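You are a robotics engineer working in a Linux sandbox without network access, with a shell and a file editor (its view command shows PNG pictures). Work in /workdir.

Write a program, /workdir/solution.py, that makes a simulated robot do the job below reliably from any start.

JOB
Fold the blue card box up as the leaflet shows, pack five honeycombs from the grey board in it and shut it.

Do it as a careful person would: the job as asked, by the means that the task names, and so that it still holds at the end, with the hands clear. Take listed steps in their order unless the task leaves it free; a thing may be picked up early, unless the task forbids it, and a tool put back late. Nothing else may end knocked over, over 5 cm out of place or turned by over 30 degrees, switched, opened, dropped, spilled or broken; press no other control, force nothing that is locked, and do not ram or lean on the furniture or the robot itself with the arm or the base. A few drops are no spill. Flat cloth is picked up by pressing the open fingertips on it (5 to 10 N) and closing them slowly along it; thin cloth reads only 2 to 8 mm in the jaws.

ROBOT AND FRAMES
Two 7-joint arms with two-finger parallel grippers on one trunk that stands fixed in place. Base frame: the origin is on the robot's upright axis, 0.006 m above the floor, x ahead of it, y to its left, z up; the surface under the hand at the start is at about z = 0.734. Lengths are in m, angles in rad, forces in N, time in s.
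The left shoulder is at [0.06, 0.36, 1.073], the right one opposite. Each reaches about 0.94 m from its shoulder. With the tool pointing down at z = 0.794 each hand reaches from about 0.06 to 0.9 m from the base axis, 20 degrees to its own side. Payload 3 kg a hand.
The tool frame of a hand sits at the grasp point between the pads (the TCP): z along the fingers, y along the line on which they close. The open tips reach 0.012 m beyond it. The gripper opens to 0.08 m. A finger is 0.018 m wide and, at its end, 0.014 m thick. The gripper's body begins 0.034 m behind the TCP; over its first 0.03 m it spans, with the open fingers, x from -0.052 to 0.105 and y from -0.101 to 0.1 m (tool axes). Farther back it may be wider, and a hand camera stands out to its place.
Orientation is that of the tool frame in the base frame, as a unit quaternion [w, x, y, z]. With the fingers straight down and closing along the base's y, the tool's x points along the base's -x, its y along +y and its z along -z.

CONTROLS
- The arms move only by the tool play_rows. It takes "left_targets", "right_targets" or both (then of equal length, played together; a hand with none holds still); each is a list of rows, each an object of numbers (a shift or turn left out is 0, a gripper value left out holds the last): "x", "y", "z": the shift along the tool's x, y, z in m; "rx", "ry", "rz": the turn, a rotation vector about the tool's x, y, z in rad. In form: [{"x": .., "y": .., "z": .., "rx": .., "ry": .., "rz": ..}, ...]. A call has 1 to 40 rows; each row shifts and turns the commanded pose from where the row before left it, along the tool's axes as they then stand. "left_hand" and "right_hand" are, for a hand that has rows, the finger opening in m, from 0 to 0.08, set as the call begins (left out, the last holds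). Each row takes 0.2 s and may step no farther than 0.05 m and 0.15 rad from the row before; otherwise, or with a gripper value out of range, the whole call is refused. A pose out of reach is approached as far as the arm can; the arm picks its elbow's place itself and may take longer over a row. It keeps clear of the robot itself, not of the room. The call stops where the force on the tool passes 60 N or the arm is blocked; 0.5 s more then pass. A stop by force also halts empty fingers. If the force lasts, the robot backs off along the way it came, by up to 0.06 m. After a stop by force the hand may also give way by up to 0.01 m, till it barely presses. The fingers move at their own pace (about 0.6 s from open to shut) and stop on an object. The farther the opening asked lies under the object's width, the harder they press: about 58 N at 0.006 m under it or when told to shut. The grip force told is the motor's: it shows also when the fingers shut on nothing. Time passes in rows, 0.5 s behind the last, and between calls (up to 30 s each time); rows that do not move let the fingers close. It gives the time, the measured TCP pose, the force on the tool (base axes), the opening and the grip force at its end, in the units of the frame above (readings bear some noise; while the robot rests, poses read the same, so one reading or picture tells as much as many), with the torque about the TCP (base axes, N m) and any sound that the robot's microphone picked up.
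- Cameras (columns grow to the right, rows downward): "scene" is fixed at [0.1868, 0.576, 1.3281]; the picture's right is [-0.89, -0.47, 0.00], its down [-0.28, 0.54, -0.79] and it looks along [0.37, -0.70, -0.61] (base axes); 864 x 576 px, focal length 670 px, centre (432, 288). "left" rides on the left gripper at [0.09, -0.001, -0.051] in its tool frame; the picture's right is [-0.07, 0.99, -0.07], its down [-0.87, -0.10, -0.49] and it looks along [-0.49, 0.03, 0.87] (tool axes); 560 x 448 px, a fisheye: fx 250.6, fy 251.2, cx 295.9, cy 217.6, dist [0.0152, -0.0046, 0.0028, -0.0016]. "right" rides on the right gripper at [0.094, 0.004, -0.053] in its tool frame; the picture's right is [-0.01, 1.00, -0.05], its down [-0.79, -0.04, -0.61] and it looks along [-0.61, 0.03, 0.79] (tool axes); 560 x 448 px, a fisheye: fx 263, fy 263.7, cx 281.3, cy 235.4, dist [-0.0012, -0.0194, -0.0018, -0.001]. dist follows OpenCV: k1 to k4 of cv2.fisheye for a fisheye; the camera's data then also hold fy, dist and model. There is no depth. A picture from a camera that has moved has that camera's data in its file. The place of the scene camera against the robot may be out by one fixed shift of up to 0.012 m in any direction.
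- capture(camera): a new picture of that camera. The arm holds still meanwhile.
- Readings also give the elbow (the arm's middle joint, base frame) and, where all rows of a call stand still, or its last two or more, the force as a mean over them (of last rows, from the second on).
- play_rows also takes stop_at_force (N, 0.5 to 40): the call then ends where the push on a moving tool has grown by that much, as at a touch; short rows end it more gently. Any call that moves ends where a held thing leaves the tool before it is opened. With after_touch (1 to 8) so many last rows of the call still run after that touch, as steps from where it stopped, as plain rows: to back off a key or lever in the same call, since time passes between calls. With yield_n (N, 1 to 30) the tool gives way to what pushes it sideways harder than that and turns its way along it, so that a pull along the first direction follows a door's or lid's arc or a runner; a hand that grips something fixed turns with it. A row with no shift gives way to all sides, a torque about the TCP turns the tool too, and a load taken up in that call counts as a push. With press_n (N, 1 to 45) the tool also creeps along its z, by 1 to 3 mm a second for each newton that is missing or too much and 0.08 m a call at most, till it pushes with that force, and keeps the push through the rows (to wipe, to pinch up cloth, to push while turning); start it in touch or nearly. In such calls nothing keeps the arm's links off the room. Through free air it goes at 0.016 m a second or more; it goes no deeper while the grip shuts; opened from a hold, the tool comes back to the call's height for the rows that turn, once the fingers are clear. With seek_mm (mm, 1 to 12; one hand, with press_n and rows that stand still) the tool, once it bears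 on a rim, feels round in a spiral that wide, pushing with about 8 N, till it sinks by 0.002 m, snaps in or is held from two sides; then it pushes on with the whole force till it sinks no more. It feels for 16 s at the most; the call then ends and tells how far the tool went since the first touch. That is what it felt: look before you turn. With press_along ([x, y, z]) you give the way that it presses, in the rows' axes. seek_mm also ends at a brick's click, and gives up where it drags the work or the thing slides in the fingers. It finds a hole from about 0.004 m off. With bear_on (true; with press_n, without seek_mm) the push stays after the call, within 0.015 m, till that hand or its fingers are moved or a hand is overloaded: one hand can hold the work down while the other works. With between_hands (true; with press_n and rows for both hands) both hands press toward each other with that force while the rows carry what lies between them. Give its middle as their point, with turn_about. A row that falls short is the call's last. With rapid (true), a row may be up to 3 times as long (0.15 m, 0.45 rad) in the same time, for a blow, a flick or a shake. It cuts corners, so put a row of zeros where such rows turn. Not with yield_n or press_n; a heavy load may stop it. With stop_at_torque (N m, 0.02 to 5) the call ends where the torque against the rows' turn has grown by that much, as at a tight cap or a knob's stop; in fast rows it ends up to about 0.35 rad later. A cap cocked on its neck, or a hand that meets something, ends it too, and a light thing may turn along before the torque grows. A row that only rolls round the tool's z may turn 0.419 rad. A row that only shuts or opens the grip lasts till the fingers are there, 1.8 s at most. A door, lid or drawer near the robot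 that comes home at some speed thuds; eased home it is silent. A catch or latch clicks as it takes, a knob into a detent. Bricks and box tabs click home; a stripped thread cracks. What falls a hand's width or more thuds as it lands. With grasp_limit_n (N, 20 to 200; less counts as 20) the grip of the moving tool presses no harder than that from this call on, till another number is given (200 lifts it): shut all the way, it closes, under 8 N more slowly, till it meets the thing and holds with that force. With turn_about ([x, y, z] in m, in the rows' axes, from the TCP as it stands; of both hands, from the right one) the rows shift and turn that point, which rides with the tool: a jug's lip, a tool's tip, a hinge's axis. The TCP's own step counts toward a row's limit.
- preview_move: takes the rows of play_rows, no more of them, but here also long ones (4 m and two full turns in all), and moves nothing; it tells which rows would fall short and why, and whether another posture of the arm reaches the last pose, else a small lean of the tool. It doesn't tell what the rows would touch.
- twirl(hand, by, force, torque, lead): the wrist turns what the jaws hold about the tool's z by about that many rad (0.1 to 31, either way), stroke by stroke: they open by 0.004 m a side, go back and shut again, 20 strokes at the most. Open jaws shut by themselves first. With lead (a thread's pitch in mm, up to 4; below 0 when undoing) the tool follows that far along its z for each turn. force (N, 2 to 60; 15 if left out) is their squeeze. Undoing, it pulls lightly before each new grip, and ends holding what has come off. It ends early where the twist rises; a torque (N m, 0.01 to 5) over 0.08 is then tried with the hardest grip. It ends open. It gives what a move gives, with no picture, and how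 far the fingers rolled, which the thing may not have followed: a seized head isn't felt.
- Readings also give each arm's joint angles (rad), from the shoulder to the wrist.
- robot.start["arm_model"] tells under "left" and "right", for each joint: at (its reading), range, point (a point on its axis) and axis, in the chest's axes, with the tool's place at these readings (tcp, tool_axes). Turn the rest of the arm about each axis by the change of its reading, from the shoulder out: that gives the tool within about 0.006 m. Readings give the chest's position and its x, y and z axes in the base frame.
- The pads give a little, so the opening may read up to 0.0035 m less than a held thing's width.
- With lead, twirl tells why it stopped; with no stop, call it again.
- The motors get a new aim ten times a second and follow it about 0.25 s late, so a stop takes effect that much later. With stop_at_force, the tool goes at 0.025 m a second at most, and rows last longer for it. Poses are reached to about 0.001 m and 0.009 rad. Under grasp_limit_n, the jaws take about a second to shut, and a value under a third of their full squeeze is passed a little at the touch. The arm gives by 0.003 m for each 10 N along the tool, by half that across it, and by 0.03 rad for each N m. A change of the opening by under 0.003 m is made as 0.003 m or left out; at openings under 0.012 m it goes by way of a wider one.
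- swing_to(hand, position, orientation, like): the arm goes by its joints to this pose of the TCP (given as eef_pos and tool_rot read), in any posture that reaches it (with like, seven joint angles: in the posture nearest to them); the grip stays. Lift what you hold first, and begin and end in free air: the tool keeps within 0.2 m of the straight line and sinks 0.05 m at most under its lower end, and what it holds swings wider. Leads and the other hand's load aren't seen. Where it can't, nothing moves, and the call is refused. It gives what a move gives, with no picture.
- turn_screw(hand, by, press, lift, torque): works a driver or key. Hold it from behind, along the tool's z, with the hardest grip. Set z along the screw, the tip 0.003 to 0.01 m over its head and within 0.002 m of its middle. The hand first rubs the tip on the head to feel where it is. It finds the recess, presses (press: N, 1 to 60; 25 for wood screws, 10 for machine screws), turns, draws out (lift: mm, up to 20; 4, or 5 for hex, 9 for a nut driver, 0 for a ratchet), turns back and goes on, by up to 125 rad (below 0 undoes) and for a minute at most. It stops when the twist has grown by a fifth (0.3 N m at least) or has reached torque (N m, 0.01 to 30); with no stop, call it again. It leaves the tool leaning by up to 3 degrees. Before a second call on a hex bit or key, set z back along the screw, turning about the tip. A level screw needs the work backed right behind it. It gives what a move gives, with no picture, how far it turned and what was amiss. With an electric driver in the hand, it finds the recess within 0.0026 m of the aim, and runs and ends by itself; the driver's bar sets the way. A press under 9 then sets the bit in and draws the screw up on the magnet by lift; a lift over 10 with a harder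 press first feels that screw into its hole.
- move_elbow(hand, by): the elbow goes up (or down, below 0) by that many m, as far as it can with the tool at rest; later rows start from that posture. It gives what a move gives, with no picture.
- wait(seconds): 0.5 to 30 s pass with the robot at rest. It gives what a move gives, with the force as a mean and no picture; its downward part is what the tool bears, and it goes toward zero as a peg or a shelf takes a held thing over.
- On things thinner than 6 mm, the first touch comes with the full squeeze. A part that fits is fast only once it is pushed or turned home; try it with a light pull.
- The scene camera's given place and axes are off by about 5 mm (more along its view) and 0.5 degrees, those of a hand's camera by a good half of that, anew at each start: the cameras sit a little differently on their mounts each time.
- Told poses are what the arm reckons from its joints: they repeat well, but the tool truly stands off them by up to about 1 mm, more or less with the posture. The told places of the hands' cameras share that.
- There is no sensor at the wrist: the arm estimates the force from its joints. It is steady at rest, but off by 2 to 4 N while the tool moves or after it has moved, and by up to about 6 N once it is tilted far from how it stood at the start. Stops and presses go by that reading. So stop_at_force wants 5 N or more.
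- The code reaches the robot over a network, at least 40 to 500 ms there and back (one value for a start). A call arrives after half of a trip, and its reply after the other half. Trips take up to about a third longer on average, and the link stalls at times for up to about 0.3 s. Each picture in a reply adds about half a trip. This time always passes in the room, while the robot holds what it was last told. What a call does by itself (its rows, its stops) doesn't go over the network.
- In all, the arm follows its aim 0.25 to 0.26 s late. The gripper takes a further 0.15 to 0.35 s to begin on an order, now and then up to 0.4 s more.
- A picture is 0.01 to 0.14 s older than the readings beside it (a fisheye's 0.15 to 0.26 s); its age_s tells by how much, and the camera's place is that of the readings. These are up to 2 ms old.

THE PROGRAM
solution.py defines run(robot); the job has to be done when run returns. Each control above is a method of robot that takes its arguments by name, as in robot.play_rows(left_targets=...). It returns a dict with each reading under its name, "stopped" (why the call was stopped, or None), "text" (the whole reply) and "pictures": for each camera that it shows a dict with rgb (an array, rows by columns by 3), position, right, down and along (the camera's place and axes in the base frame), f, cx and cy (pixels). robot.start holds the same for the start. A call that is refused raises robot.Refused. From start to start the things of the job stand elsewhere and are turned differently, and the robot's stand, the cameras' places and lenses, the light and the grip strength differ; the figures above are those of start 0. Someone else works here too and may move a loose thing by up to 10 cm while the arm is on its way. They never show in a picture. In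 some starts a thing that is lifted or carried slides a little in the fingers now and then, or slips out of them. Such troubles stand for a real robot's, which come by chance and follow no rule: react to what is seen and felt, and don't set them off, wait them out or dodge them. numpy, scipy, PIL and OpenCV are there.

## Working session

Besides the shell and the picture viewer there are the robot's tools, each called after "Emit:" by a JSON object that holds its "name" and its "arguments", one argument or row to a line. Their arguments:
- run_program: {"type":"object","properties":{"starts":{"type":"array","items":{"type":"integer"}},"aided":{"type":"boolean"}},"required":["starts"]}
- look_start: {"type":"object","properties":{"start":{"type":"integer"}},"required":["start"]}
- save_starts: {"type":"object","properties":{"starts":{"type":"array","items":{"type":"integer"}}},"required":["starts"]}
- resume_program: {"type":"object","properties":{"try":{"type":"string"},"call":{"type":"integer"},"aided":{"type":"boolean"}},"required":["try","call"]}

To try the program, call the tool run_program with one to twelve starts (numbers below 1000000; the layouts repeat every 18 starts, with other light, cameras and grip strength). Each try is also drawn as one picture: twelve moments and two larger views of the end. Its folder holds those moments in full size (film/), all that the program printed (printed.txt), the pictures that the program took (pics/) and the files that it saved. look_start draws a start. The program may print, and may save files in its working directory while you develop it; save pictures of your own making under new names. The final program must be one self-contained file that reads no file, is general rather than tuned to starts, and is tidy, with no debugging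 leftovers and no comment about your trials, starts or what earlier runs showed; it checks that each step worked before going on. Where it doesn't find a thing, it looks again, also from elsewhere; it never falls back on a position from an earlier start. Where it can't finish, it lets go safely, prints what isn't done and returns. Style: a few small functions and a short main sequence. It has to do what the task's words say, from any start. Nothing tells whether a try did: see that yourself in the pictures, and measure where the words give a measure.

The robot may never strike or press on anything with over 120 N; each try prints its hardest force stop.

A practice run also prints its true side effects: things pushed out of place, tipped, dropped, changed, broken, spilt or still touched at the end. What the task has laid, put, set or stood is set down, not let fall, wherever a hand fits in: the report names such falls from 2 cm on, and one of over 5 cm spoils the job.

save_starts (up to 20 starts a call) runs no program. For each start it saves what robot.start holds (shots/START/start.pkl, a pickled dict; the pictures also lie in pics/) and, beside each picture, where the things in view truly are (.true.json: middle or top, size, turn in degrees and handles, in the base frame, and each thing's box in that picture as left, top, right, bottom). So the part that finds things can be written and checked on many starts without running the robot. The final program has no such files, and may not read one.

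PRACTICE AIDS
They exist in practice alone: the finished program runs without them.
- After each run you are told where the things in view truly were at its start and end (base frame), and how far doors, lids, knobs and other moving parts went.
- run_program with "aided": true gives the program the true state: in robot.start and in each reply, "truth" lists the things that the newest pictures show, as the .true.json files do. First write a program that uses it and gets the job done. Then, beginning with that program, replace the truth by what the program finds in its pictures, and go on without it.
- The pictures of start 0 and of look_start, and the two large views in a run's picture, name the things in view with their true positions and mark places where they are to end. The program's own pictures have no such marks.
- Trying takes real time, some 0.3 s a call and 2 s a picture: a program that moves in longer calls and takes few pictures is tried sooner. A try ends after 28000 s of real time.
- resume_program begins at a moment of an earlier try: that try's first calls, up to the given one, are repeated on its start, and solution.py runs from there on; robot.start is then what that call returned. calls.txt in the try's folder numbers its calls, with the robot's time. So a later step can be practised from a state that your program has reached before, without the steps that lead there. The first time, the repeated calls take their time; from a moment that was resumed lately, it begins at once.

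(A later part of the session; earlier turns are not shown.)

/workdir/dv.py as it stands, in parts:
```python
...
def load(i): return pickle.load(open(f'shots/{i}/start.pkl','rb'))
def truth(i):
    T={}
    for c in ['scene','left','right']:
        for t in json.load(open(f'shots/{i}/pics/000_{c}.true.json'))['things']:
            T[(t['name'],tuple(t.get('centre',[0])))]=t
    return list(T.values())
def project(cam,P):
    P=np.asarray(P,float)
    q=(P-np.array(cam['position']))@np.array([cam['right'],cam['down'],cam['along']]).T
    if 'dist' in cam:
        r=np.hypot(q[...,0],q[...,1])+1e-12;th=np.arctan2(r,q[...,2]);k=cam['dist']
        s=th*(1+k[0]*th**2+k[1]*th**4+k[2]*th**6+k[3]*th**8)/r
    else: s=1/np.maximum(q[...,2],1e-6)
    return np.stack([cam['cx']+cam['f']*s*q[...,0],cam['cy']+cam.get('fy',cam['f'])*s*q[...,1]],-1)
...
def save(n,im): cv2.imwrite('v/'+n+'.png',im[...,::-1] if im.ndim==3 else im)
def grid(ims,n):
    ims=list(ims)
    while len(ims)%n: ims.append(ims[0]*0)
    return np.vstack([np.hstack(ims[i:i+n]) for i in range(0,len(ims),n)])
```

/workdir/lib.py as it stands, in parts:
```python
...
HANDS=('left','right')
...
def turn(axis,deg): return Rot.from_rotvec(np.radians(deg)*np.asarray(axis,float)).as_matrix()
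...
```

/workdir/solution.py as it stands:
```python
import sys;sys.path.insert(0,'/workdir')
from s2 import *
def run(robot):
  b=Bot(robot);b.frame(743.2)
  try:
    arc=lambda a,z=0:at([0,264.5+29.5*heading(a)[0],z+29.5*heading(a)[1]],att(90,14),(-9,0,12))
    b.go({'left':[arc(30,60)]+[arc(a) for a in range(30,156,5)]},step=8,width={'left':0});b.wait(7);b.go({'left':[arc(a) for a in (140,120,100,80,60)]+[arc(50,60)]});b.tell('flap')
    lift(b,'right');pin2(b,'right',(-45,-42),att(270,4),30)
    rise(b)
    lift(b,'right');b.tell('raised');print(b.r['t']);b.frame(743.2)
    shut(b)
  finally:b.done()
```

View /workdir/v/a.png

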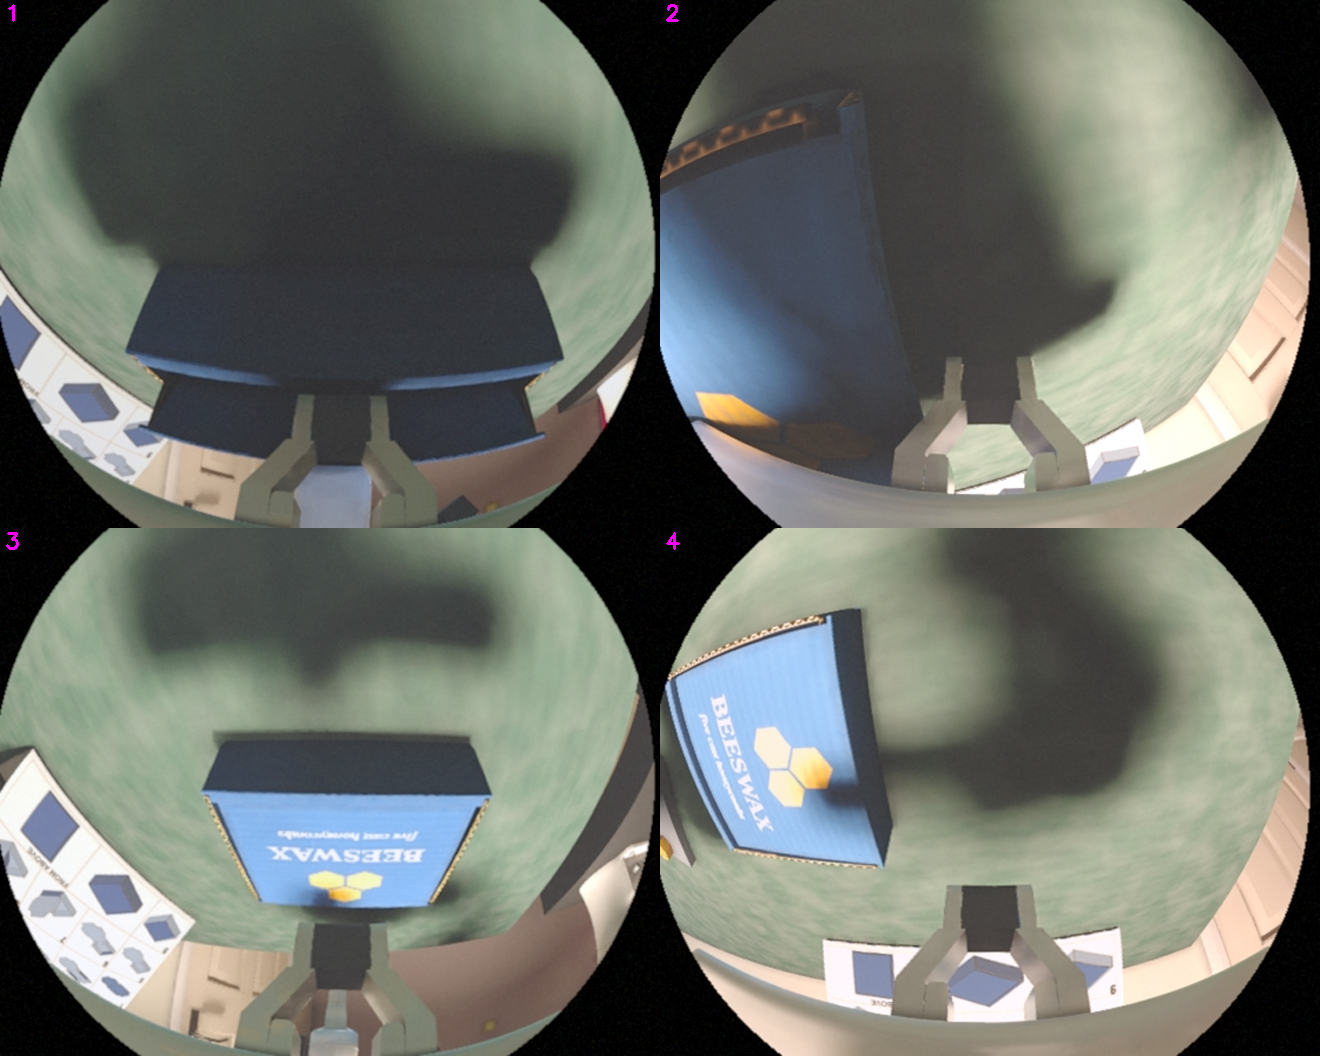

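```bash
cd /workdir && cat t6.py; python t6.py; ls -t v | head -3
```

```text
from dv import *
L=[]
for i in range(18):
    s=load(i);im=top(s['pictures']['scene'],.1,1.1,-.65,.8,.74,.0044).copy()
    for h in 'right','left':
        c=s['pictures'][h];t=top(c,.1,1.1,-.65,.8,.74,.0044);m=im.sum(2)==0;im[m]=t[m]
    im=(255*(im/255.)**.7).astype(np.uint8)
    P=lambda x,y:(int((.8-y)/.0044),int((1.1-x)/.0044))
    for y in .36,-.36:cv2.circle(im,P(.06,y),int(.79/.0044),(255,0,0),1)
    cv2.drawMarker(im,P(.5,0),(255,0,255),0,10)
    cv2.putText(im,str(i),(3,15),0,.6,(255,0,255),2);L.append(im)
save('a',grid(L,5))
a.png
b.png
```

Emit:
{"name": "save_starts", "arguments": {
  "starts": [18,19,20,21,22,23,24,25,26,27,28,29,30,31,32,33,34,35]
}}

```text
shots/18: start.pkl, pics/000_scene.true.json, pics/000_right.true.json, pics/000_left.true.json
shots/19: start.pkl, pics/000_scene.true.json, pics/000_right.true.json, pics/000_left.true.json
shots/20: start.pkl, pics/000_scene.true.json, pics/000_right.true.json, pics/000_left.true.json
shots/21: start.pkl, pics/000_scene.true.json, pics/000_right.true.json, pics/000_left.true.json
shots/22: start.pkl, pics/000_scene.true.json, pics/000_right.true.json, pics/000_left.true.json
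shots/23: start.pkl, pics/000_scene.true.json, pics/000_right.true.json, pics/000_left.true.json
shots/24: start.pkl, pics/000_scene.true.json, pics/000_right.true.json, pics/000_left.true.json
shots/25: start.pkl, pics/000_scene.true.json, pics/000_right.true.json, pics/000_left.true.json
shots/26: start.pkl, pics/000_scene.true.json, pics/000_right.true.json, pics/000_left.true.json
shots/27: start.pkl, pics/000_scene.true.json, pics/000_right.true.json, pics/000_left.true.json
shots/28: start.pkl, pics/000_scene.true.json, pics/000_right.true.json, pics/000_left.true.json
shots/29: start.pkl, pics/000_scene.true.json, pics/000_right.true.json, pics/000_left.true.json
shots/30: start.pkl, pics/000_scene.true.json, pics/000_right.true.json, pics/000_left.true.json
shots/31: start.pkl, pics/000_scene.true.json, pics/000_right.true.json, pics/000_left.true.json
shots/32: start.pkl, pics/000_scene.true.json, pics/000_right.true.json, pics/000_left.true.json
shots/33: start.pkl, pics/000_scene.true.json, pics/000_right.true.json, pics/000_left.true.json
shots/34: start.pkl, pics/000_scene.true.json, pics/000_right.true.json, pics/000_left.true.json
shots/35: start.pkl, pics/000_scene.true.json, pics/000_right.true.json, pics/000_left.true.json
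```

View /workdir/v/a.png

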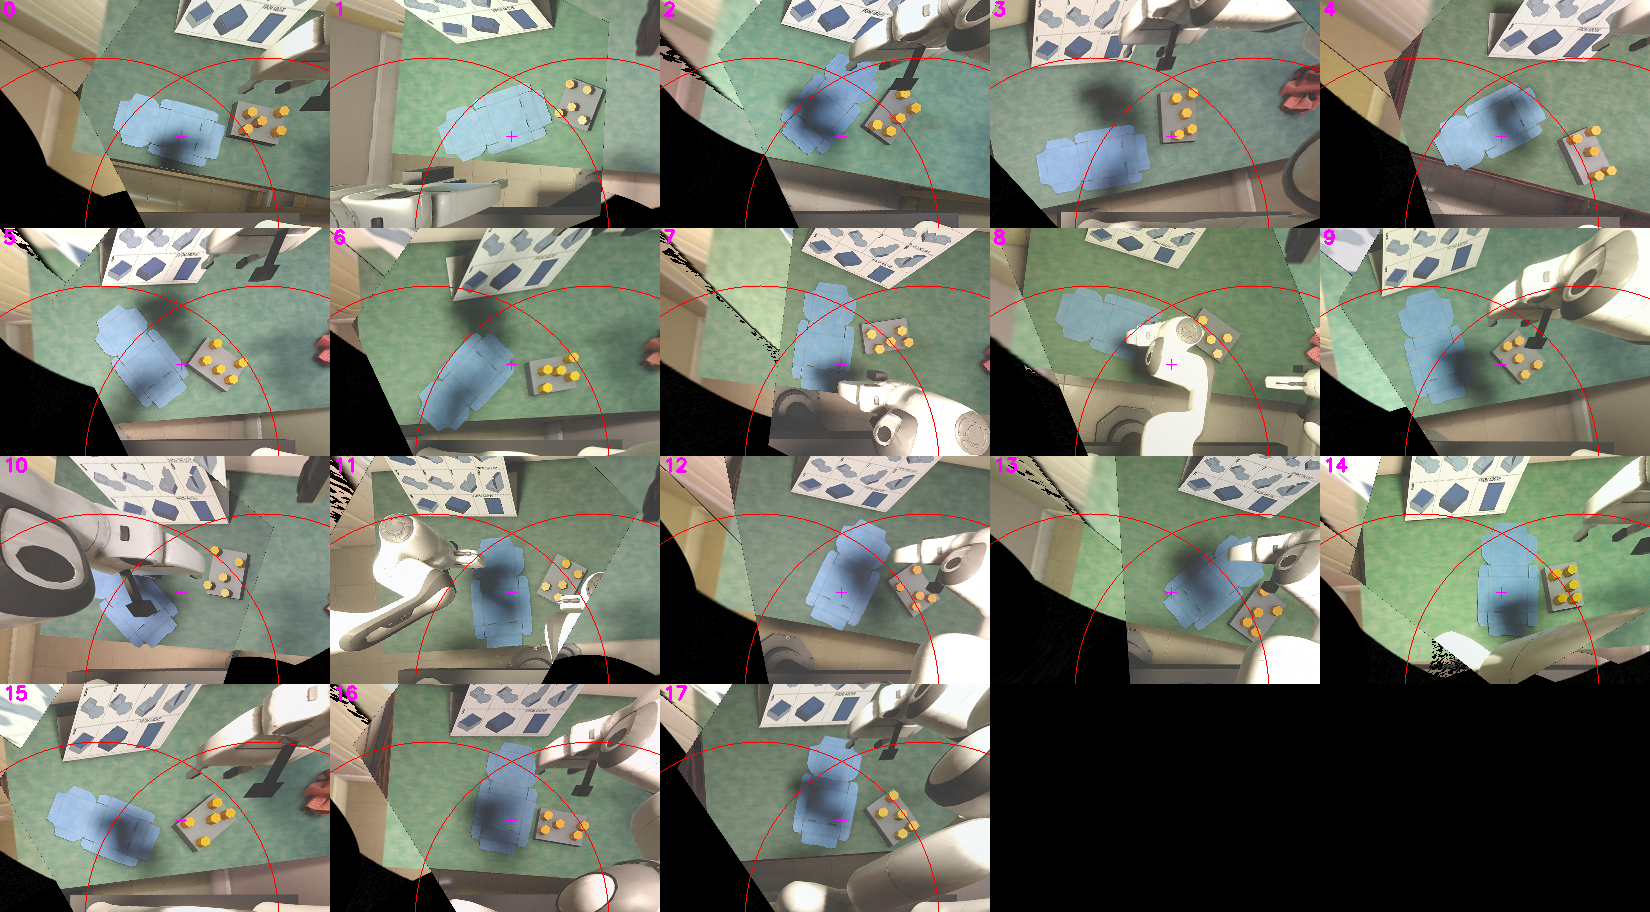

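```bash
cd /workdir && python - <<'EOF'
from dv import *
for i in range(18):
    o=[]
    for j in i,i+18:
        T=truth(j);g=lambda n:next((t for t in T if t['name']==n),None)
        b=g('blue card box');d=g('grey board');h=g('honeycomb');s=load(j)
        f=lambda v:' '.join(str(round(x*1000)) for x in v)
        o.append(f"{j}: box {f(b['centre'])} {b['yaw']:.0f} {f(b['size'])}"+(f" brd {f(d['centre'][:2])} {d['yaw']:.0f}" if d else '')+(f" hc {f(h['size'][::2])}" if h else '')+(f" L {f(s['left_eef_pos'])} R {f(s['right_eef_pos'])}" if j<18 else ''))
    print(' | '.join(o))
EOF
```

```text
0: box 515 5 735 -15 163 153 3 hc 38 18 L 483 47 992 R 472 -463 1006 | 18: box 515 5 735 -15 163 153 3 hc 38 18
1: box 577 7 742 19 163 153 3 brd 638 -303 -111 hc 34 17 L 407 51 1074 R 423 -313 1082 | 19: box 577 7 742 19 163 153 3 hc 34 17
2: box 599 105 750 -131 163 153 3 hc 38 18 L 635 171 989 R 517 -410 1014 | 20: box 599 105 750 -131 163 153 3 brd 583 -182 53 hc 38 18
3: box 395 293 738 9 163 153 3 hc 37 18 L 595 337 1010 R 647 -221 1077 | 21: box 395 293 738 9 163 153 3 brd 562 3 94 hc 37 18
4: box 573 -1 736 28 163 153 3 hc 36 19 L 624 -9 1004 R 404 -437 1064 | 22: box 573 -1 736 28 163 153 3 brd 423 -339 -65 hc 36 19
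5: box 485 137 736 -53 163 153 3 brd 491 -142 -36 hc 35 19 L 668 134 1008 R 542 -286 968 | 23: box 485 137 736 -53 163 153 3 hc 35 19
6: box 462 156 736 47 163 153 3 brd 444 -165 9 hc 37 19 L 658 193 1028 R 568 -302 1002 | 24: box 462 156 736 47 163 153 3 brd 444 -165 9 hc 37 19
7: box 548 87 738 -98 163 153 3 hc 38 19 L 480 74 974 R 534 -418 1038 | 25: box 548 87 738 -98 163 153 3 hc 38 19
8: box 670 211 746 -18 163 153 3 hc 37 17 L 606 185 998 R 465 -231 1069 | 26: box 670 211 746 -18 163 153 3 brd 643 -155 -36 hc 37 17
9: box 510 278 743 -75 163 153 3 hc 35 17 L 507 219 1014 R 653 -204 1055 | 27: box 510 278 743 -75 163 153 3 brd 526 -58 134 hc 35 17
10: box 441 193 732 -48 163 153 3 brd 586 -204 80 hc 33 19 L 579 183 1004 R 458 -259 1055 | 28: box 441 193 732 -48 163 153 3 brd 586 -204 80 hc 33 19
11: box 438 39 744 -85 163 153 3 hc 34 19 L 547 101 983 R 408 -336 1014 | 29: box 438 39 744 -85 163 153 3 hc 34 19
12: box 539 4 749 -115 163 153 3 hc 34 18 L 618 -19 1070 R 355 -397 1074 | 30: box 539 4 749 -115 163 153 3 hc 34 18
13: box 506 -126 743 -140 163 153 3 brd 403 -346 -127 hc 39 17 L 613 -46 1062 R 402 -564 980 | 31: box 506 -126 743 -140 163 153 3 brd 403 -346 -127 hc 39 17
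14: box 471 16 750 -91 163 153 3 brd 496 -201 101 hc 35 19 L 408 47 1052 R 443 -294 1008 | 32: box 471 16 750 -91 163 153 3 hc 35 19
15: box 441 294 742 -21 163 153 3 hc 37 17 L 445 300 1030 R 626 -185 1017 | 33: box 441 294 742 -21 163 153 3 hc 37 17
16: box 519 53 732 -101 163 153 3 brd 452 -181 170 hc 35 19 L 516 141 1061 R 562 -370 984 | 34: box 519 53 732 -101 163 153 3 brd 452 -181 170 hc 35 19
17: box 546 86 743 -101 163 153 3 hc 38 17 L 608 150 975 R 591 -366 1013 | 35: box 546 86 743 -101 163 153 3 hc 38 17
```

```bash
cd /workdir && python - <<'EOF'
from lib import *
import glob
for run in '044','038','022','034','036':
    L=pickle.load(open(glob.glob(f'runs/{run}*/log.pkl')[0],'rb'));n=0
    for (a,aa),(b,ba) in zip(L,L[1:]):
        for h in HANDS:
            df=b[h+'_ft_force'][2]-a[h+'_ft_force'][2]
            if abs(df)>18 and n<6:
                n+=1;g=lambda r:np.array(next((t['centre'] for t in r['truth'] if t['name']=='blue card box'),[np.nan]*3))*1000
                p=np.array(a[h+'_eef_pos'])*1000;d=np.array([60,360*(1 if h=='left' else -1)])-p[:2];D=np.linalg.norm(d);d/=D;M=np.array([d,[-d[1],d[0]]])
                print(run,h,round(D),'dF',round(df),'hand(to shoulder,side)',M@(np.array(b[h+'_eef_pos'])*1000-p)[:2],'box',M@(g(b)-g(a))[:2],'toolz',M@ba[h][:2,2]*57,'Fxy',M@b[h+'_ft_force'][:2])
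EOF
ls runs/044_start11/pics | head
```

```text
044 right 787 dF -34 hand(to shoulder,side) [3.9 0.4] box [3.6 0.3] toolz [-18.2  -4.8] Fxy [-3.9  0.5]
044 right 601 dF 23 hand(to shoulder,side) [0.1 0.1] box [0. 0.] toolz [-3.2 -2.3] Fxy [-1.6  0. ]
044 right 602 dF -30 hand(to shoulder,side) [5.1 1. ] box [ 4.2 -0.1] toolz [-2.9 -1.9] Fxy [ 1.6 -0.1]
044 right 612 dF 24 hand(to shoulder,side) [-1.4  1.1] box [0. 0.] toolz [-11.3  -9.5] Fxy [8.1 0.4]
044 left 506 dF 21 hand(to shoulder,side) [-2.5  6.2] box [-0.3  0.9] toolz [  2.2 -11.6] Fxy [-1.1  1.2]
044 right 614 dF -33 hand(to shoulder,side) [44.2 34.8] box [0.7 0.7] toolz [-11.2  -9.6] Fxy [0.  0.6]
038 right 788 dF 31 hand(to shoulder,side) [0.4 0. ] box [0. 0.] toolz [-17.   -4.7] Fxy [-5.4 -0.4]
038 right 787 dF -32 hand(to shoulder,side) [4.  0.3] box [3.6 0.3] toolz [-18.   -4.9] Fxy [-6.4 -0.7]
038 right 629 dF 25 hand(to shoulder,side) [ 0.1 -0.1] box [0. 0.] toolz [-3.1 -2.5] Fxy [-0.9  0.7]
038 right 629 dF -33 hand(to shoulder,side) [3.1 1.1] box [1.4 0.1] toolz [-3.2 -2.1] Fxy [1.5 1.1]
022 right 596 dF 23 hand(to shoulder,side) [ 0.2 -0.1] box [0. 0.] toolz [-6.7 -9.7] Fxy [-6.3  0.3]
022 right 595 dF -30 hand(to shoulder,side) [3.  0.2] box [0.7 0.7] toolz [-7.4 -9.7] Fxy [ 0.4 -0.3]
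022 left 487 dF 26 hand(to shoulder,side) [ 0.  -0.1] box [0. 0.] toolz [-6.4  9.9] Fxy [-2.4 -2.8]
022 left 486 dF -28 hand(to shoulder,side) [ 1.9 -0.2] box [ 1.4 -0.4] toolz [-7.   9.8] Fxy [-0.4 -0. ]
022 right 590 dF 26 hand(to shoulder,side) [ 0.3 -0.3] box [-0.7 -0.7] toolz [-7.2 -9.1] Fxy [-3.1  2.3]
022 right 590 dF -29 hand(to shoulder,side) [ 3.1 -0. ] box [2.1 0.8] toolz [-7.8 -9.1] Fxy [-0.6 -0.2]
034 left 652 dF 30 hand(to shoulder,side) [0.3 0.1] box [0. 0.] toolz [-4.3 10. ] Fxy [-5.6 -1.3]
034 right 575 dF -23 hand(to shoulder,side) [ 0.8 -1.1] box [0. 0.] toolz [0. 0.] Fxy [ 0.5 -2. ]
034 left 652 dF -32 hand(to shoulder,side) [4.6 0.1] box [ 3.2 -0. ] toolz [-5.3  9.7] Fxy [0.  1.2]
276_right.json
276_right.png
283_right.json
283_right.png
287_left.json
287_left.png
293_right.json
293_right.png
294_left.json
294_left.pngTraceback (most recent call last):
  File "<stdin>", line 4, in <module>
IndexError: list index out of range
```

```bash
cd /workdir && cat > t15.py <<'EOF'
from dv import *
from lib import turn,Z
import itertools
W=220;L=[]
for i in range(36):
  s=load(i);T=truth(i)+truth((i+18)%36);b=next(t for t in T if t['name']=='blue card box');d=next((t for t in T if t['name']=='grey board'),None)
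  for c in ['left','scene'][:1+(i<12)]:
    cam=s['pictures'][c];im=cv2.GaussianBlur(cam['rgb'].astype(np.float32),(0,0),1.2)
    def S(t,P):
        uv=project(cam,np.array(t['centre'])+np.c_[P,np.full(len(P),t['size'][2]*500)]@turn(Z,t['yaw']).T/1000).round().astype(int)
        ok=(uv>=0).all(1)&(uv<im.shape[1::-1]).all(1);return im[uv[ok,1],uv[ok,0]]
    r=np.random.default_rng(0)
    card=S(b,r.uniform([-70,-160],[70,290],(1500,2)));P=r.uniform([-190,-150],[190,280],(4000,2));tab=S(b,P[abs(P[:,0])>140])
    brd=S(d,r.uniform(-1,1,(500,2))*np.array(d['size'][:2])*430) if d else card[:0]
    g=np.full((W*2//3,W,3),255,np.uint8);cv2.line(g,(0,100),(W,100),(200,200,200))
    for X,col in (tab,(0,160,0)),(brd,(0,0,0)),(card,(0,0,255)):
        f=np.log((X[:,2]+3)/(X[:,1]+3));g[np.clip(100-f*180,0,len(g)-1).astype(int),np.clip(X[:,1]*W/256,0,W-1).astype(int)]=col
    g[:,0]=0;g[0]=0;cv2.putText(g,f'{i}{c[0]}',(170,15),0,.5,(255,0,255),1);L.append(g)
save('a',grid(L,6))
EOF
python t15.py
```

```text
(no output)
```

View /workdir/v/a.png

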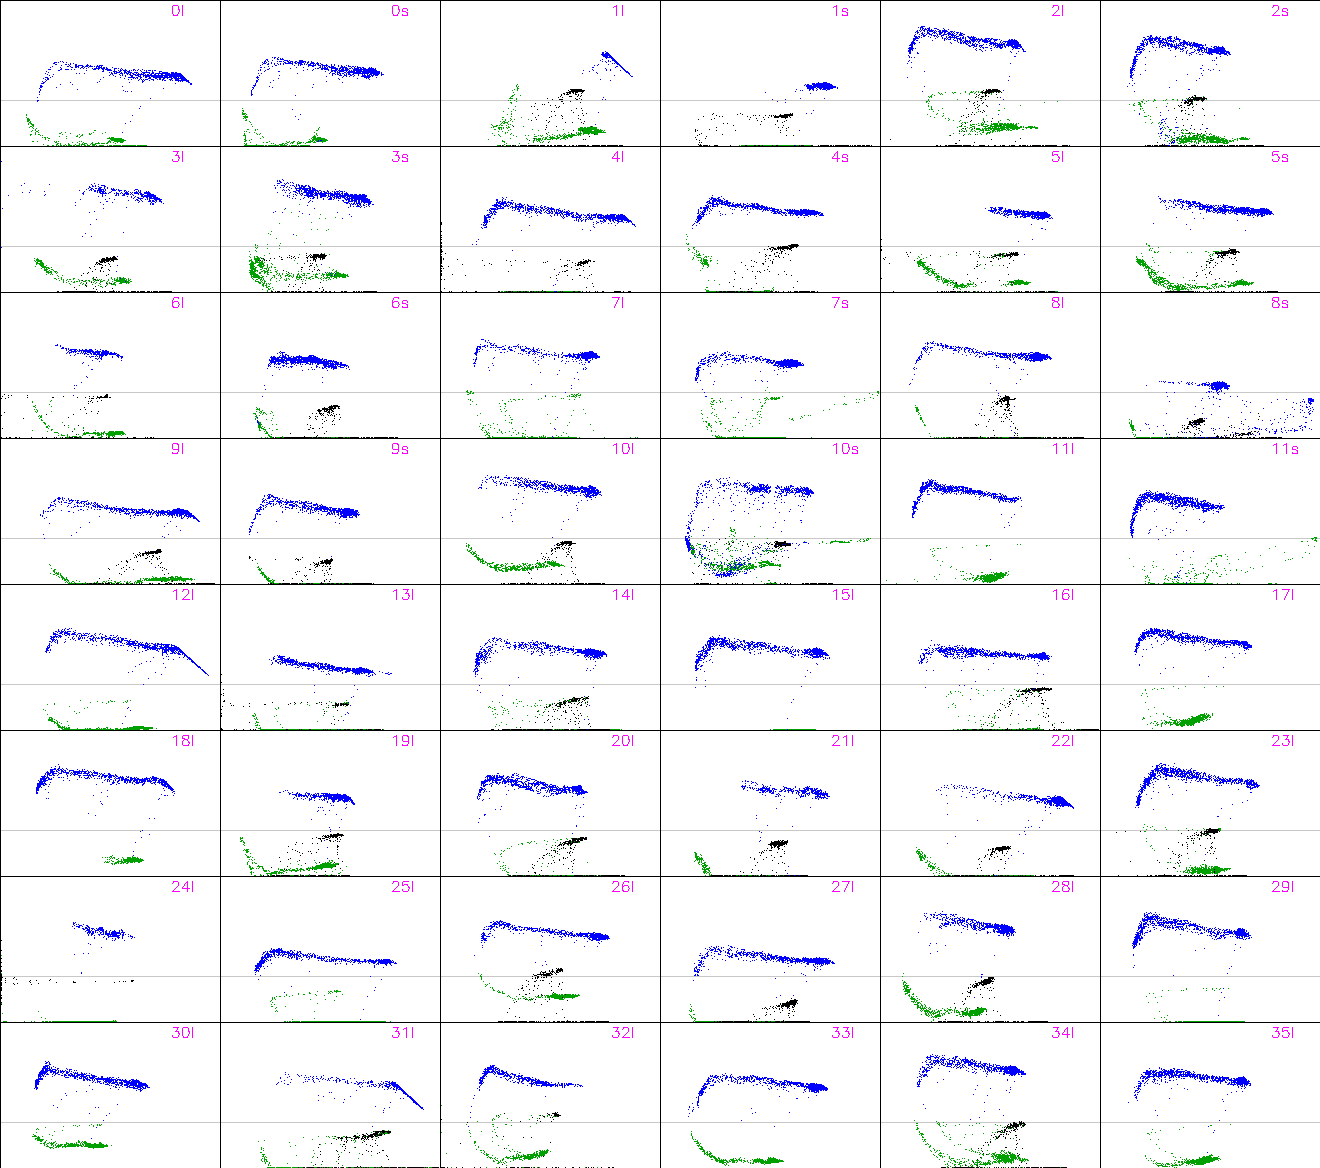

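```bash
cd /workdir && cut -c1-330 runs/021*/printed.txt | head -24; echo; cut -c1-200 runs/022*/printed.txt | grep free; echo; cut -c1-420 runs/027*/printed.txt | head; sed -n 4,30p runs/034*/solution.py;  cut -c1-420 runs/034*/printed.txt | head
```

```text
130 (132 0 0 F-5,1,2)135 (135 -1 -1 F-6,0,4)140 (138 -6 -6 F-8,0,6)145 (142 -15 -15 F-9,0,9)150 (145 -23 -23 F-9,-1,12) free box [ 1.1  0.9 -0.8] 0 0 LS=87 LBE=-14 LFE=-14 | F [-1.4 -0.1  0.5] [ 1.9 -1.9 29. ]
130 (132 0 0 F3,-2,3)135 (135 -2 -2 F7,-1,4)140 (139 -7 -7 F8,-1,7)145 (142 -16 -16 F9,-4,9)150 (145 -24 -24 F10,-2,13) free box [-0.9  1.1 -0.4] 0 0 LS=87 RS=88 LBE=-14 RBE=-15 LFE=-14 RFE=-15 | F [-1.7 -2.  30.9] [ 0.  -0.6 -1.7]
(-20, 88, -8, 1) (0, 88, 8, 2) (20, 88, 28, 4) (40, 88, 56, 2) (60, 91, 88, 4) (80, 92, 123, 6)
 free box [-1.   0.1 -0.4] 0 0 LS=87 RS=88 LBE=-14 RBE=71 LFE=-14 | F [-1.4 -1.9 30.9] [ 1.2 -0.5  0.5]
(-20, 88, -7, 4) (0, 88, 10, 2) (20, 88, 27, 2) (40, 89, 56, 2) (60, 92, 89, 3) (80, 92, 126, 5)
 free box [-0.9  1.1 -0.4] 0 0 LS=87 RS=87 LBE=-14 LFE=-14 RFE=74 | F [-2.3 -1.8 31.9] [-0.6 -1.  -3.6]
(-20, 87, -8, 2) (0, 87, 9, 2) (20, 88, 28, 3) (40, 88, 57, 3) (60, 91, 88, 2) (80, 92, 128, 4)
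 free box [-0.   0.  -0.4] 0 0 LS=87 RS=87 LBE=74 RBE=71 RFE=74 | F [-0.3  0.7  0. ] [-1.3 -0.9 29.8]
  close 148.8 (-2, 'wrist', 'wrist') 0
  extra {'the right forearm leant on something, up to 30 N': ''}
  close 150.0 (-19, 'wrist', 'wrist') 0
  extra {'the left forearm leant on something, up to 38 N': '', 'hardest press of base, trunk or arm so far': '36 N'}
  close 151.8 (-16, 'wrist', 'wrist') 0
  extra {'the left forearm leant on something, up to 35 N': '', 'hardest press of base, trunk or arm so far': '36 N'}
  close 153.3 (-13, 'wrist', 'wrist') 0
  extra {'the left wrist leant on something, up to 32 N': '', 'hardest press of base, trunk or arm so far': '36 N'}
  STOP 155.0 stopped in row 2 (right hand): the arm was blocked (hand on something outside); the commanded pose is now the 
(-20, 87, -4, 2) (0, 87, 10, 1) (20, 87, 26, 1) (40, 88, 54, 1) (60, 87, 36, 1)
  close 159.8 (4, 'wrist', 'wrist') 0
  extra {'left hand out of reach, approached as far as the arm can': 'row 1 (row 1: the arm would meet the other arm; short by 0.013 m and 0.0 rad)', 'hardest press of base, trunk or arm so far': '36 N'}
 free box [ 8.8  8.3 -0.4] 1 0 LS=87 RS=87 RBE=71 LFE=35 RFE=74 | F [ 0.4  1.2 -0.5] [1.9 0.5 2.6]
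  close 160.9 (-10, 'wrist', 'wrist') 0
  extra {'hardest press of base, trunk or arm so far': '36 N'}
  STOP 161.8 stopped in row 1 (left hand): the arm was blocked (hand on something outside); the commanded pose is now the m

 free box [ 0.9 -1.1 -1. ] 0 0 LS=87 LBE=-13 LFE=-13 | F [ 0.7 -1.4  0.4] [-0.5  2.4 29. ]
 free box [-0.1 -1.  -0.6] 0 0 LS=87 RS=87 LBE=-13 RBE=-13 LFE=-13 RFE=-13 | F [-2.9  2.2 27. ] [ 0.3 -0.5 -0.4]
 free box [-0.1 -1.  -0.6] 0 0 LS=87 RS=75 LBE=-13 RBE=81 LFE=-13 | F [-2.9  1.1 28.2] [ 1.4  2.5 -1.1]
 free box [-0.1 -1.  -0.6] 0 0 LS=87 LBE=-13 RBE=81 LFE=-13 RFE=76 | F [-2.5  1.2 28. ] [-0.6 -1.3 -1.4]
 free box [-0.  -0.  -0.6] 0 0 LS=77 RS=86 LBE=85 RBE=81 RFE=76 | F [-1.7 -0.1 -1. ] [-0.4  4.1 26.8]
 free box [-0.1 -1.  -0.6] 0 0 RS=86 LBE=85 RBE=81 LFE=72 RFE=76 | F [ 0.2  0.6 -0.3] [ 0.2  3.3 28. ]

 pin box [-0.   0.  -0.5] 0 0 LS=87 RS=86 LBE=85 RBE=81 LFE=72 RFE=76 | F [-1.   1.2 34.7] [-0.1  1.2 -0.7]
[-43.9  33.4  16.3]
75 (92 11 9 77 97 F0,-5,0)60 (94 16 12 77 109 F0,-5,-1)45 (95 30 12 77 114 F0,-4,0)30 (95 46 12 76 113 F0,-5,0)
56 (95 55 12 78 115 F-4,0,7)48 (95 58 14 79 117 F2,-7,21)60 (94 57 8 79 111 F0,-3,1)60 (86 61 10 80 98 F-1,3,3)53 (88 69 11 83 102 F0,1,6)45 (91 77 13 87 103 F2,-3,9)35 (91 66 42 88 101 F4,-8,21)25 (90 94 38 90 90 F8,-3,9)14 (90 98 44 90 90 F7,0,12) end box [-0.   0.  -0.5] 1 0 LS=90 RS=90 FW=90 WT=98 IW=44 LBE=85 LFE=90 RFE=90 | F [-1.6  1.3 34.3] [ 7.7 -0.4 12.6]
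 unpin box [-1.2 -1.9 -0.5] 1 0 LS=90 RS=90 FW=90 WT=98 IW=46 LBE=85 RBE=81 LFE=90 RFE=90 | F [0.9 0.1 0.2] [2.6 0.5 5.4]
 22 box [-0.8  2.1 -0.5] 0 0 LS=90 RS=90 FW=90 WT=96 IW=62 LBE=85 RBE=81 LFE=90 RFE=90 | F [0.9 0.1 0.2] [-0.2 -0.4  3.4]
0.0227
 0 box [-0.6  4.1 -0.5] 0 0 LS=90 RS=90 FW=90 WT=80 IW=84 LBE=85 RBE=81 LFE=90 RFE=90 | F [0.9 0.1 0.2] [ 1.4 -1.3  4.9]
0.0182
3 open box [-0.3  8.1 -0.5] 0 0 LS=90 RS=90 FW=90 WT=70 IW=106 LBE=85 RBE=81 LFE=90 RFE=90 | F [0.7 0.3 0.5] [-1.4  0.  -0.1]
    b=Bot(robot);b.frame(743.2);h='right';ks='FW','WT','IW'
    P=lambda t:print(t,[b.A()[k] for k in ks],b.force(h))
    pin2(b,'left',(-50,190),att(180,11));R=att(0,0);W=30;Q=(0,-W/2,12)
    b.go({h:[at([0,-60,80],R,Q),at([0,-60,12],R,Q)]},step=15,width={h:W});P('in')
    b.shift(h,[0,-17,0],step=1.5);P('push')
    for k in range(4):
        b.shift(h,[0,0,-2],step=.5);P(b.now(h)[:3,3]+[0,W/2,-12])
    b.shift(h,[0,12,4],step=1);P('back');b.wait(2);P('2s')
    b.shift(h,[0,0,60])
    b.go({h:[at([0,-65,70],att(0)),at([0,-65,51],att(0))]},step=5,width={h:0})
    for k in range(7):b.shift(h,[0,0,-2],step=2);P(round(b.now(h)[2,3]-12,1))
    b.shift(h,[0,0,60]);lift(b,'left');b.wait(20);P('20s')
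    b.done()
 pin box [ 0.   0.  -0.7] 0 0 RS=90 FW=90 WT=70 IW=107 LBE=85 | F [ 1.   5.6 32.1] [ 0.6  1.3 -1.1]
[-52.  189.9  16.1]
in [89.6, 70.1, 106.4] [0.  0.4 0. ]
push [89.7, 70.4, 107.9] [-4.  16.4 -1.6]
[  0.4 -70.9  11.8] [89.9, 71.7, 108.4] [-1.  14.9  2.9]
[  0.4 -70.9  11.5] [89.8, 73.5, 106.7] [ 0.5 13.8  7.6]
[  0.4 -70.7  11.3] [89.6, 77.7, 102.7] [ 1.2 13.2  9.4]
  extra {'heard': 'click, click'}
[  0.4 -70.7  10.5] [89.6, 80.6, 99.8] [ 1.5 12.9 11.6]
back [89.4, 80.8, 98.1] [ 1.  -2.1  1.7]
```

```bash
cd /workdir && sed -e 's|f=np.log((X\[:,2\]+3)/(X\[:,1\]+3));.*|X=X[X[:,1]>30];f=np.log((X+3)/(X[:,1:2]+3));g[np.clip(65-f[:,2]*130,0,len(g)-1).astype(int),np.clip(130+f[:,0]*160,0,W-1).astype(int)]=col|' -e 's|cv2.line(g,(0,100),(W,100),(200,200,200))|g[65]=200;g[:,130]=200|' -e 's|for X,col in (tab|for X,col in (im[::5,::5].reshape(-1,3),(255,190,190)),(tab|' t15.py > t16.py && python t16.py
```

```text
(no output)
```

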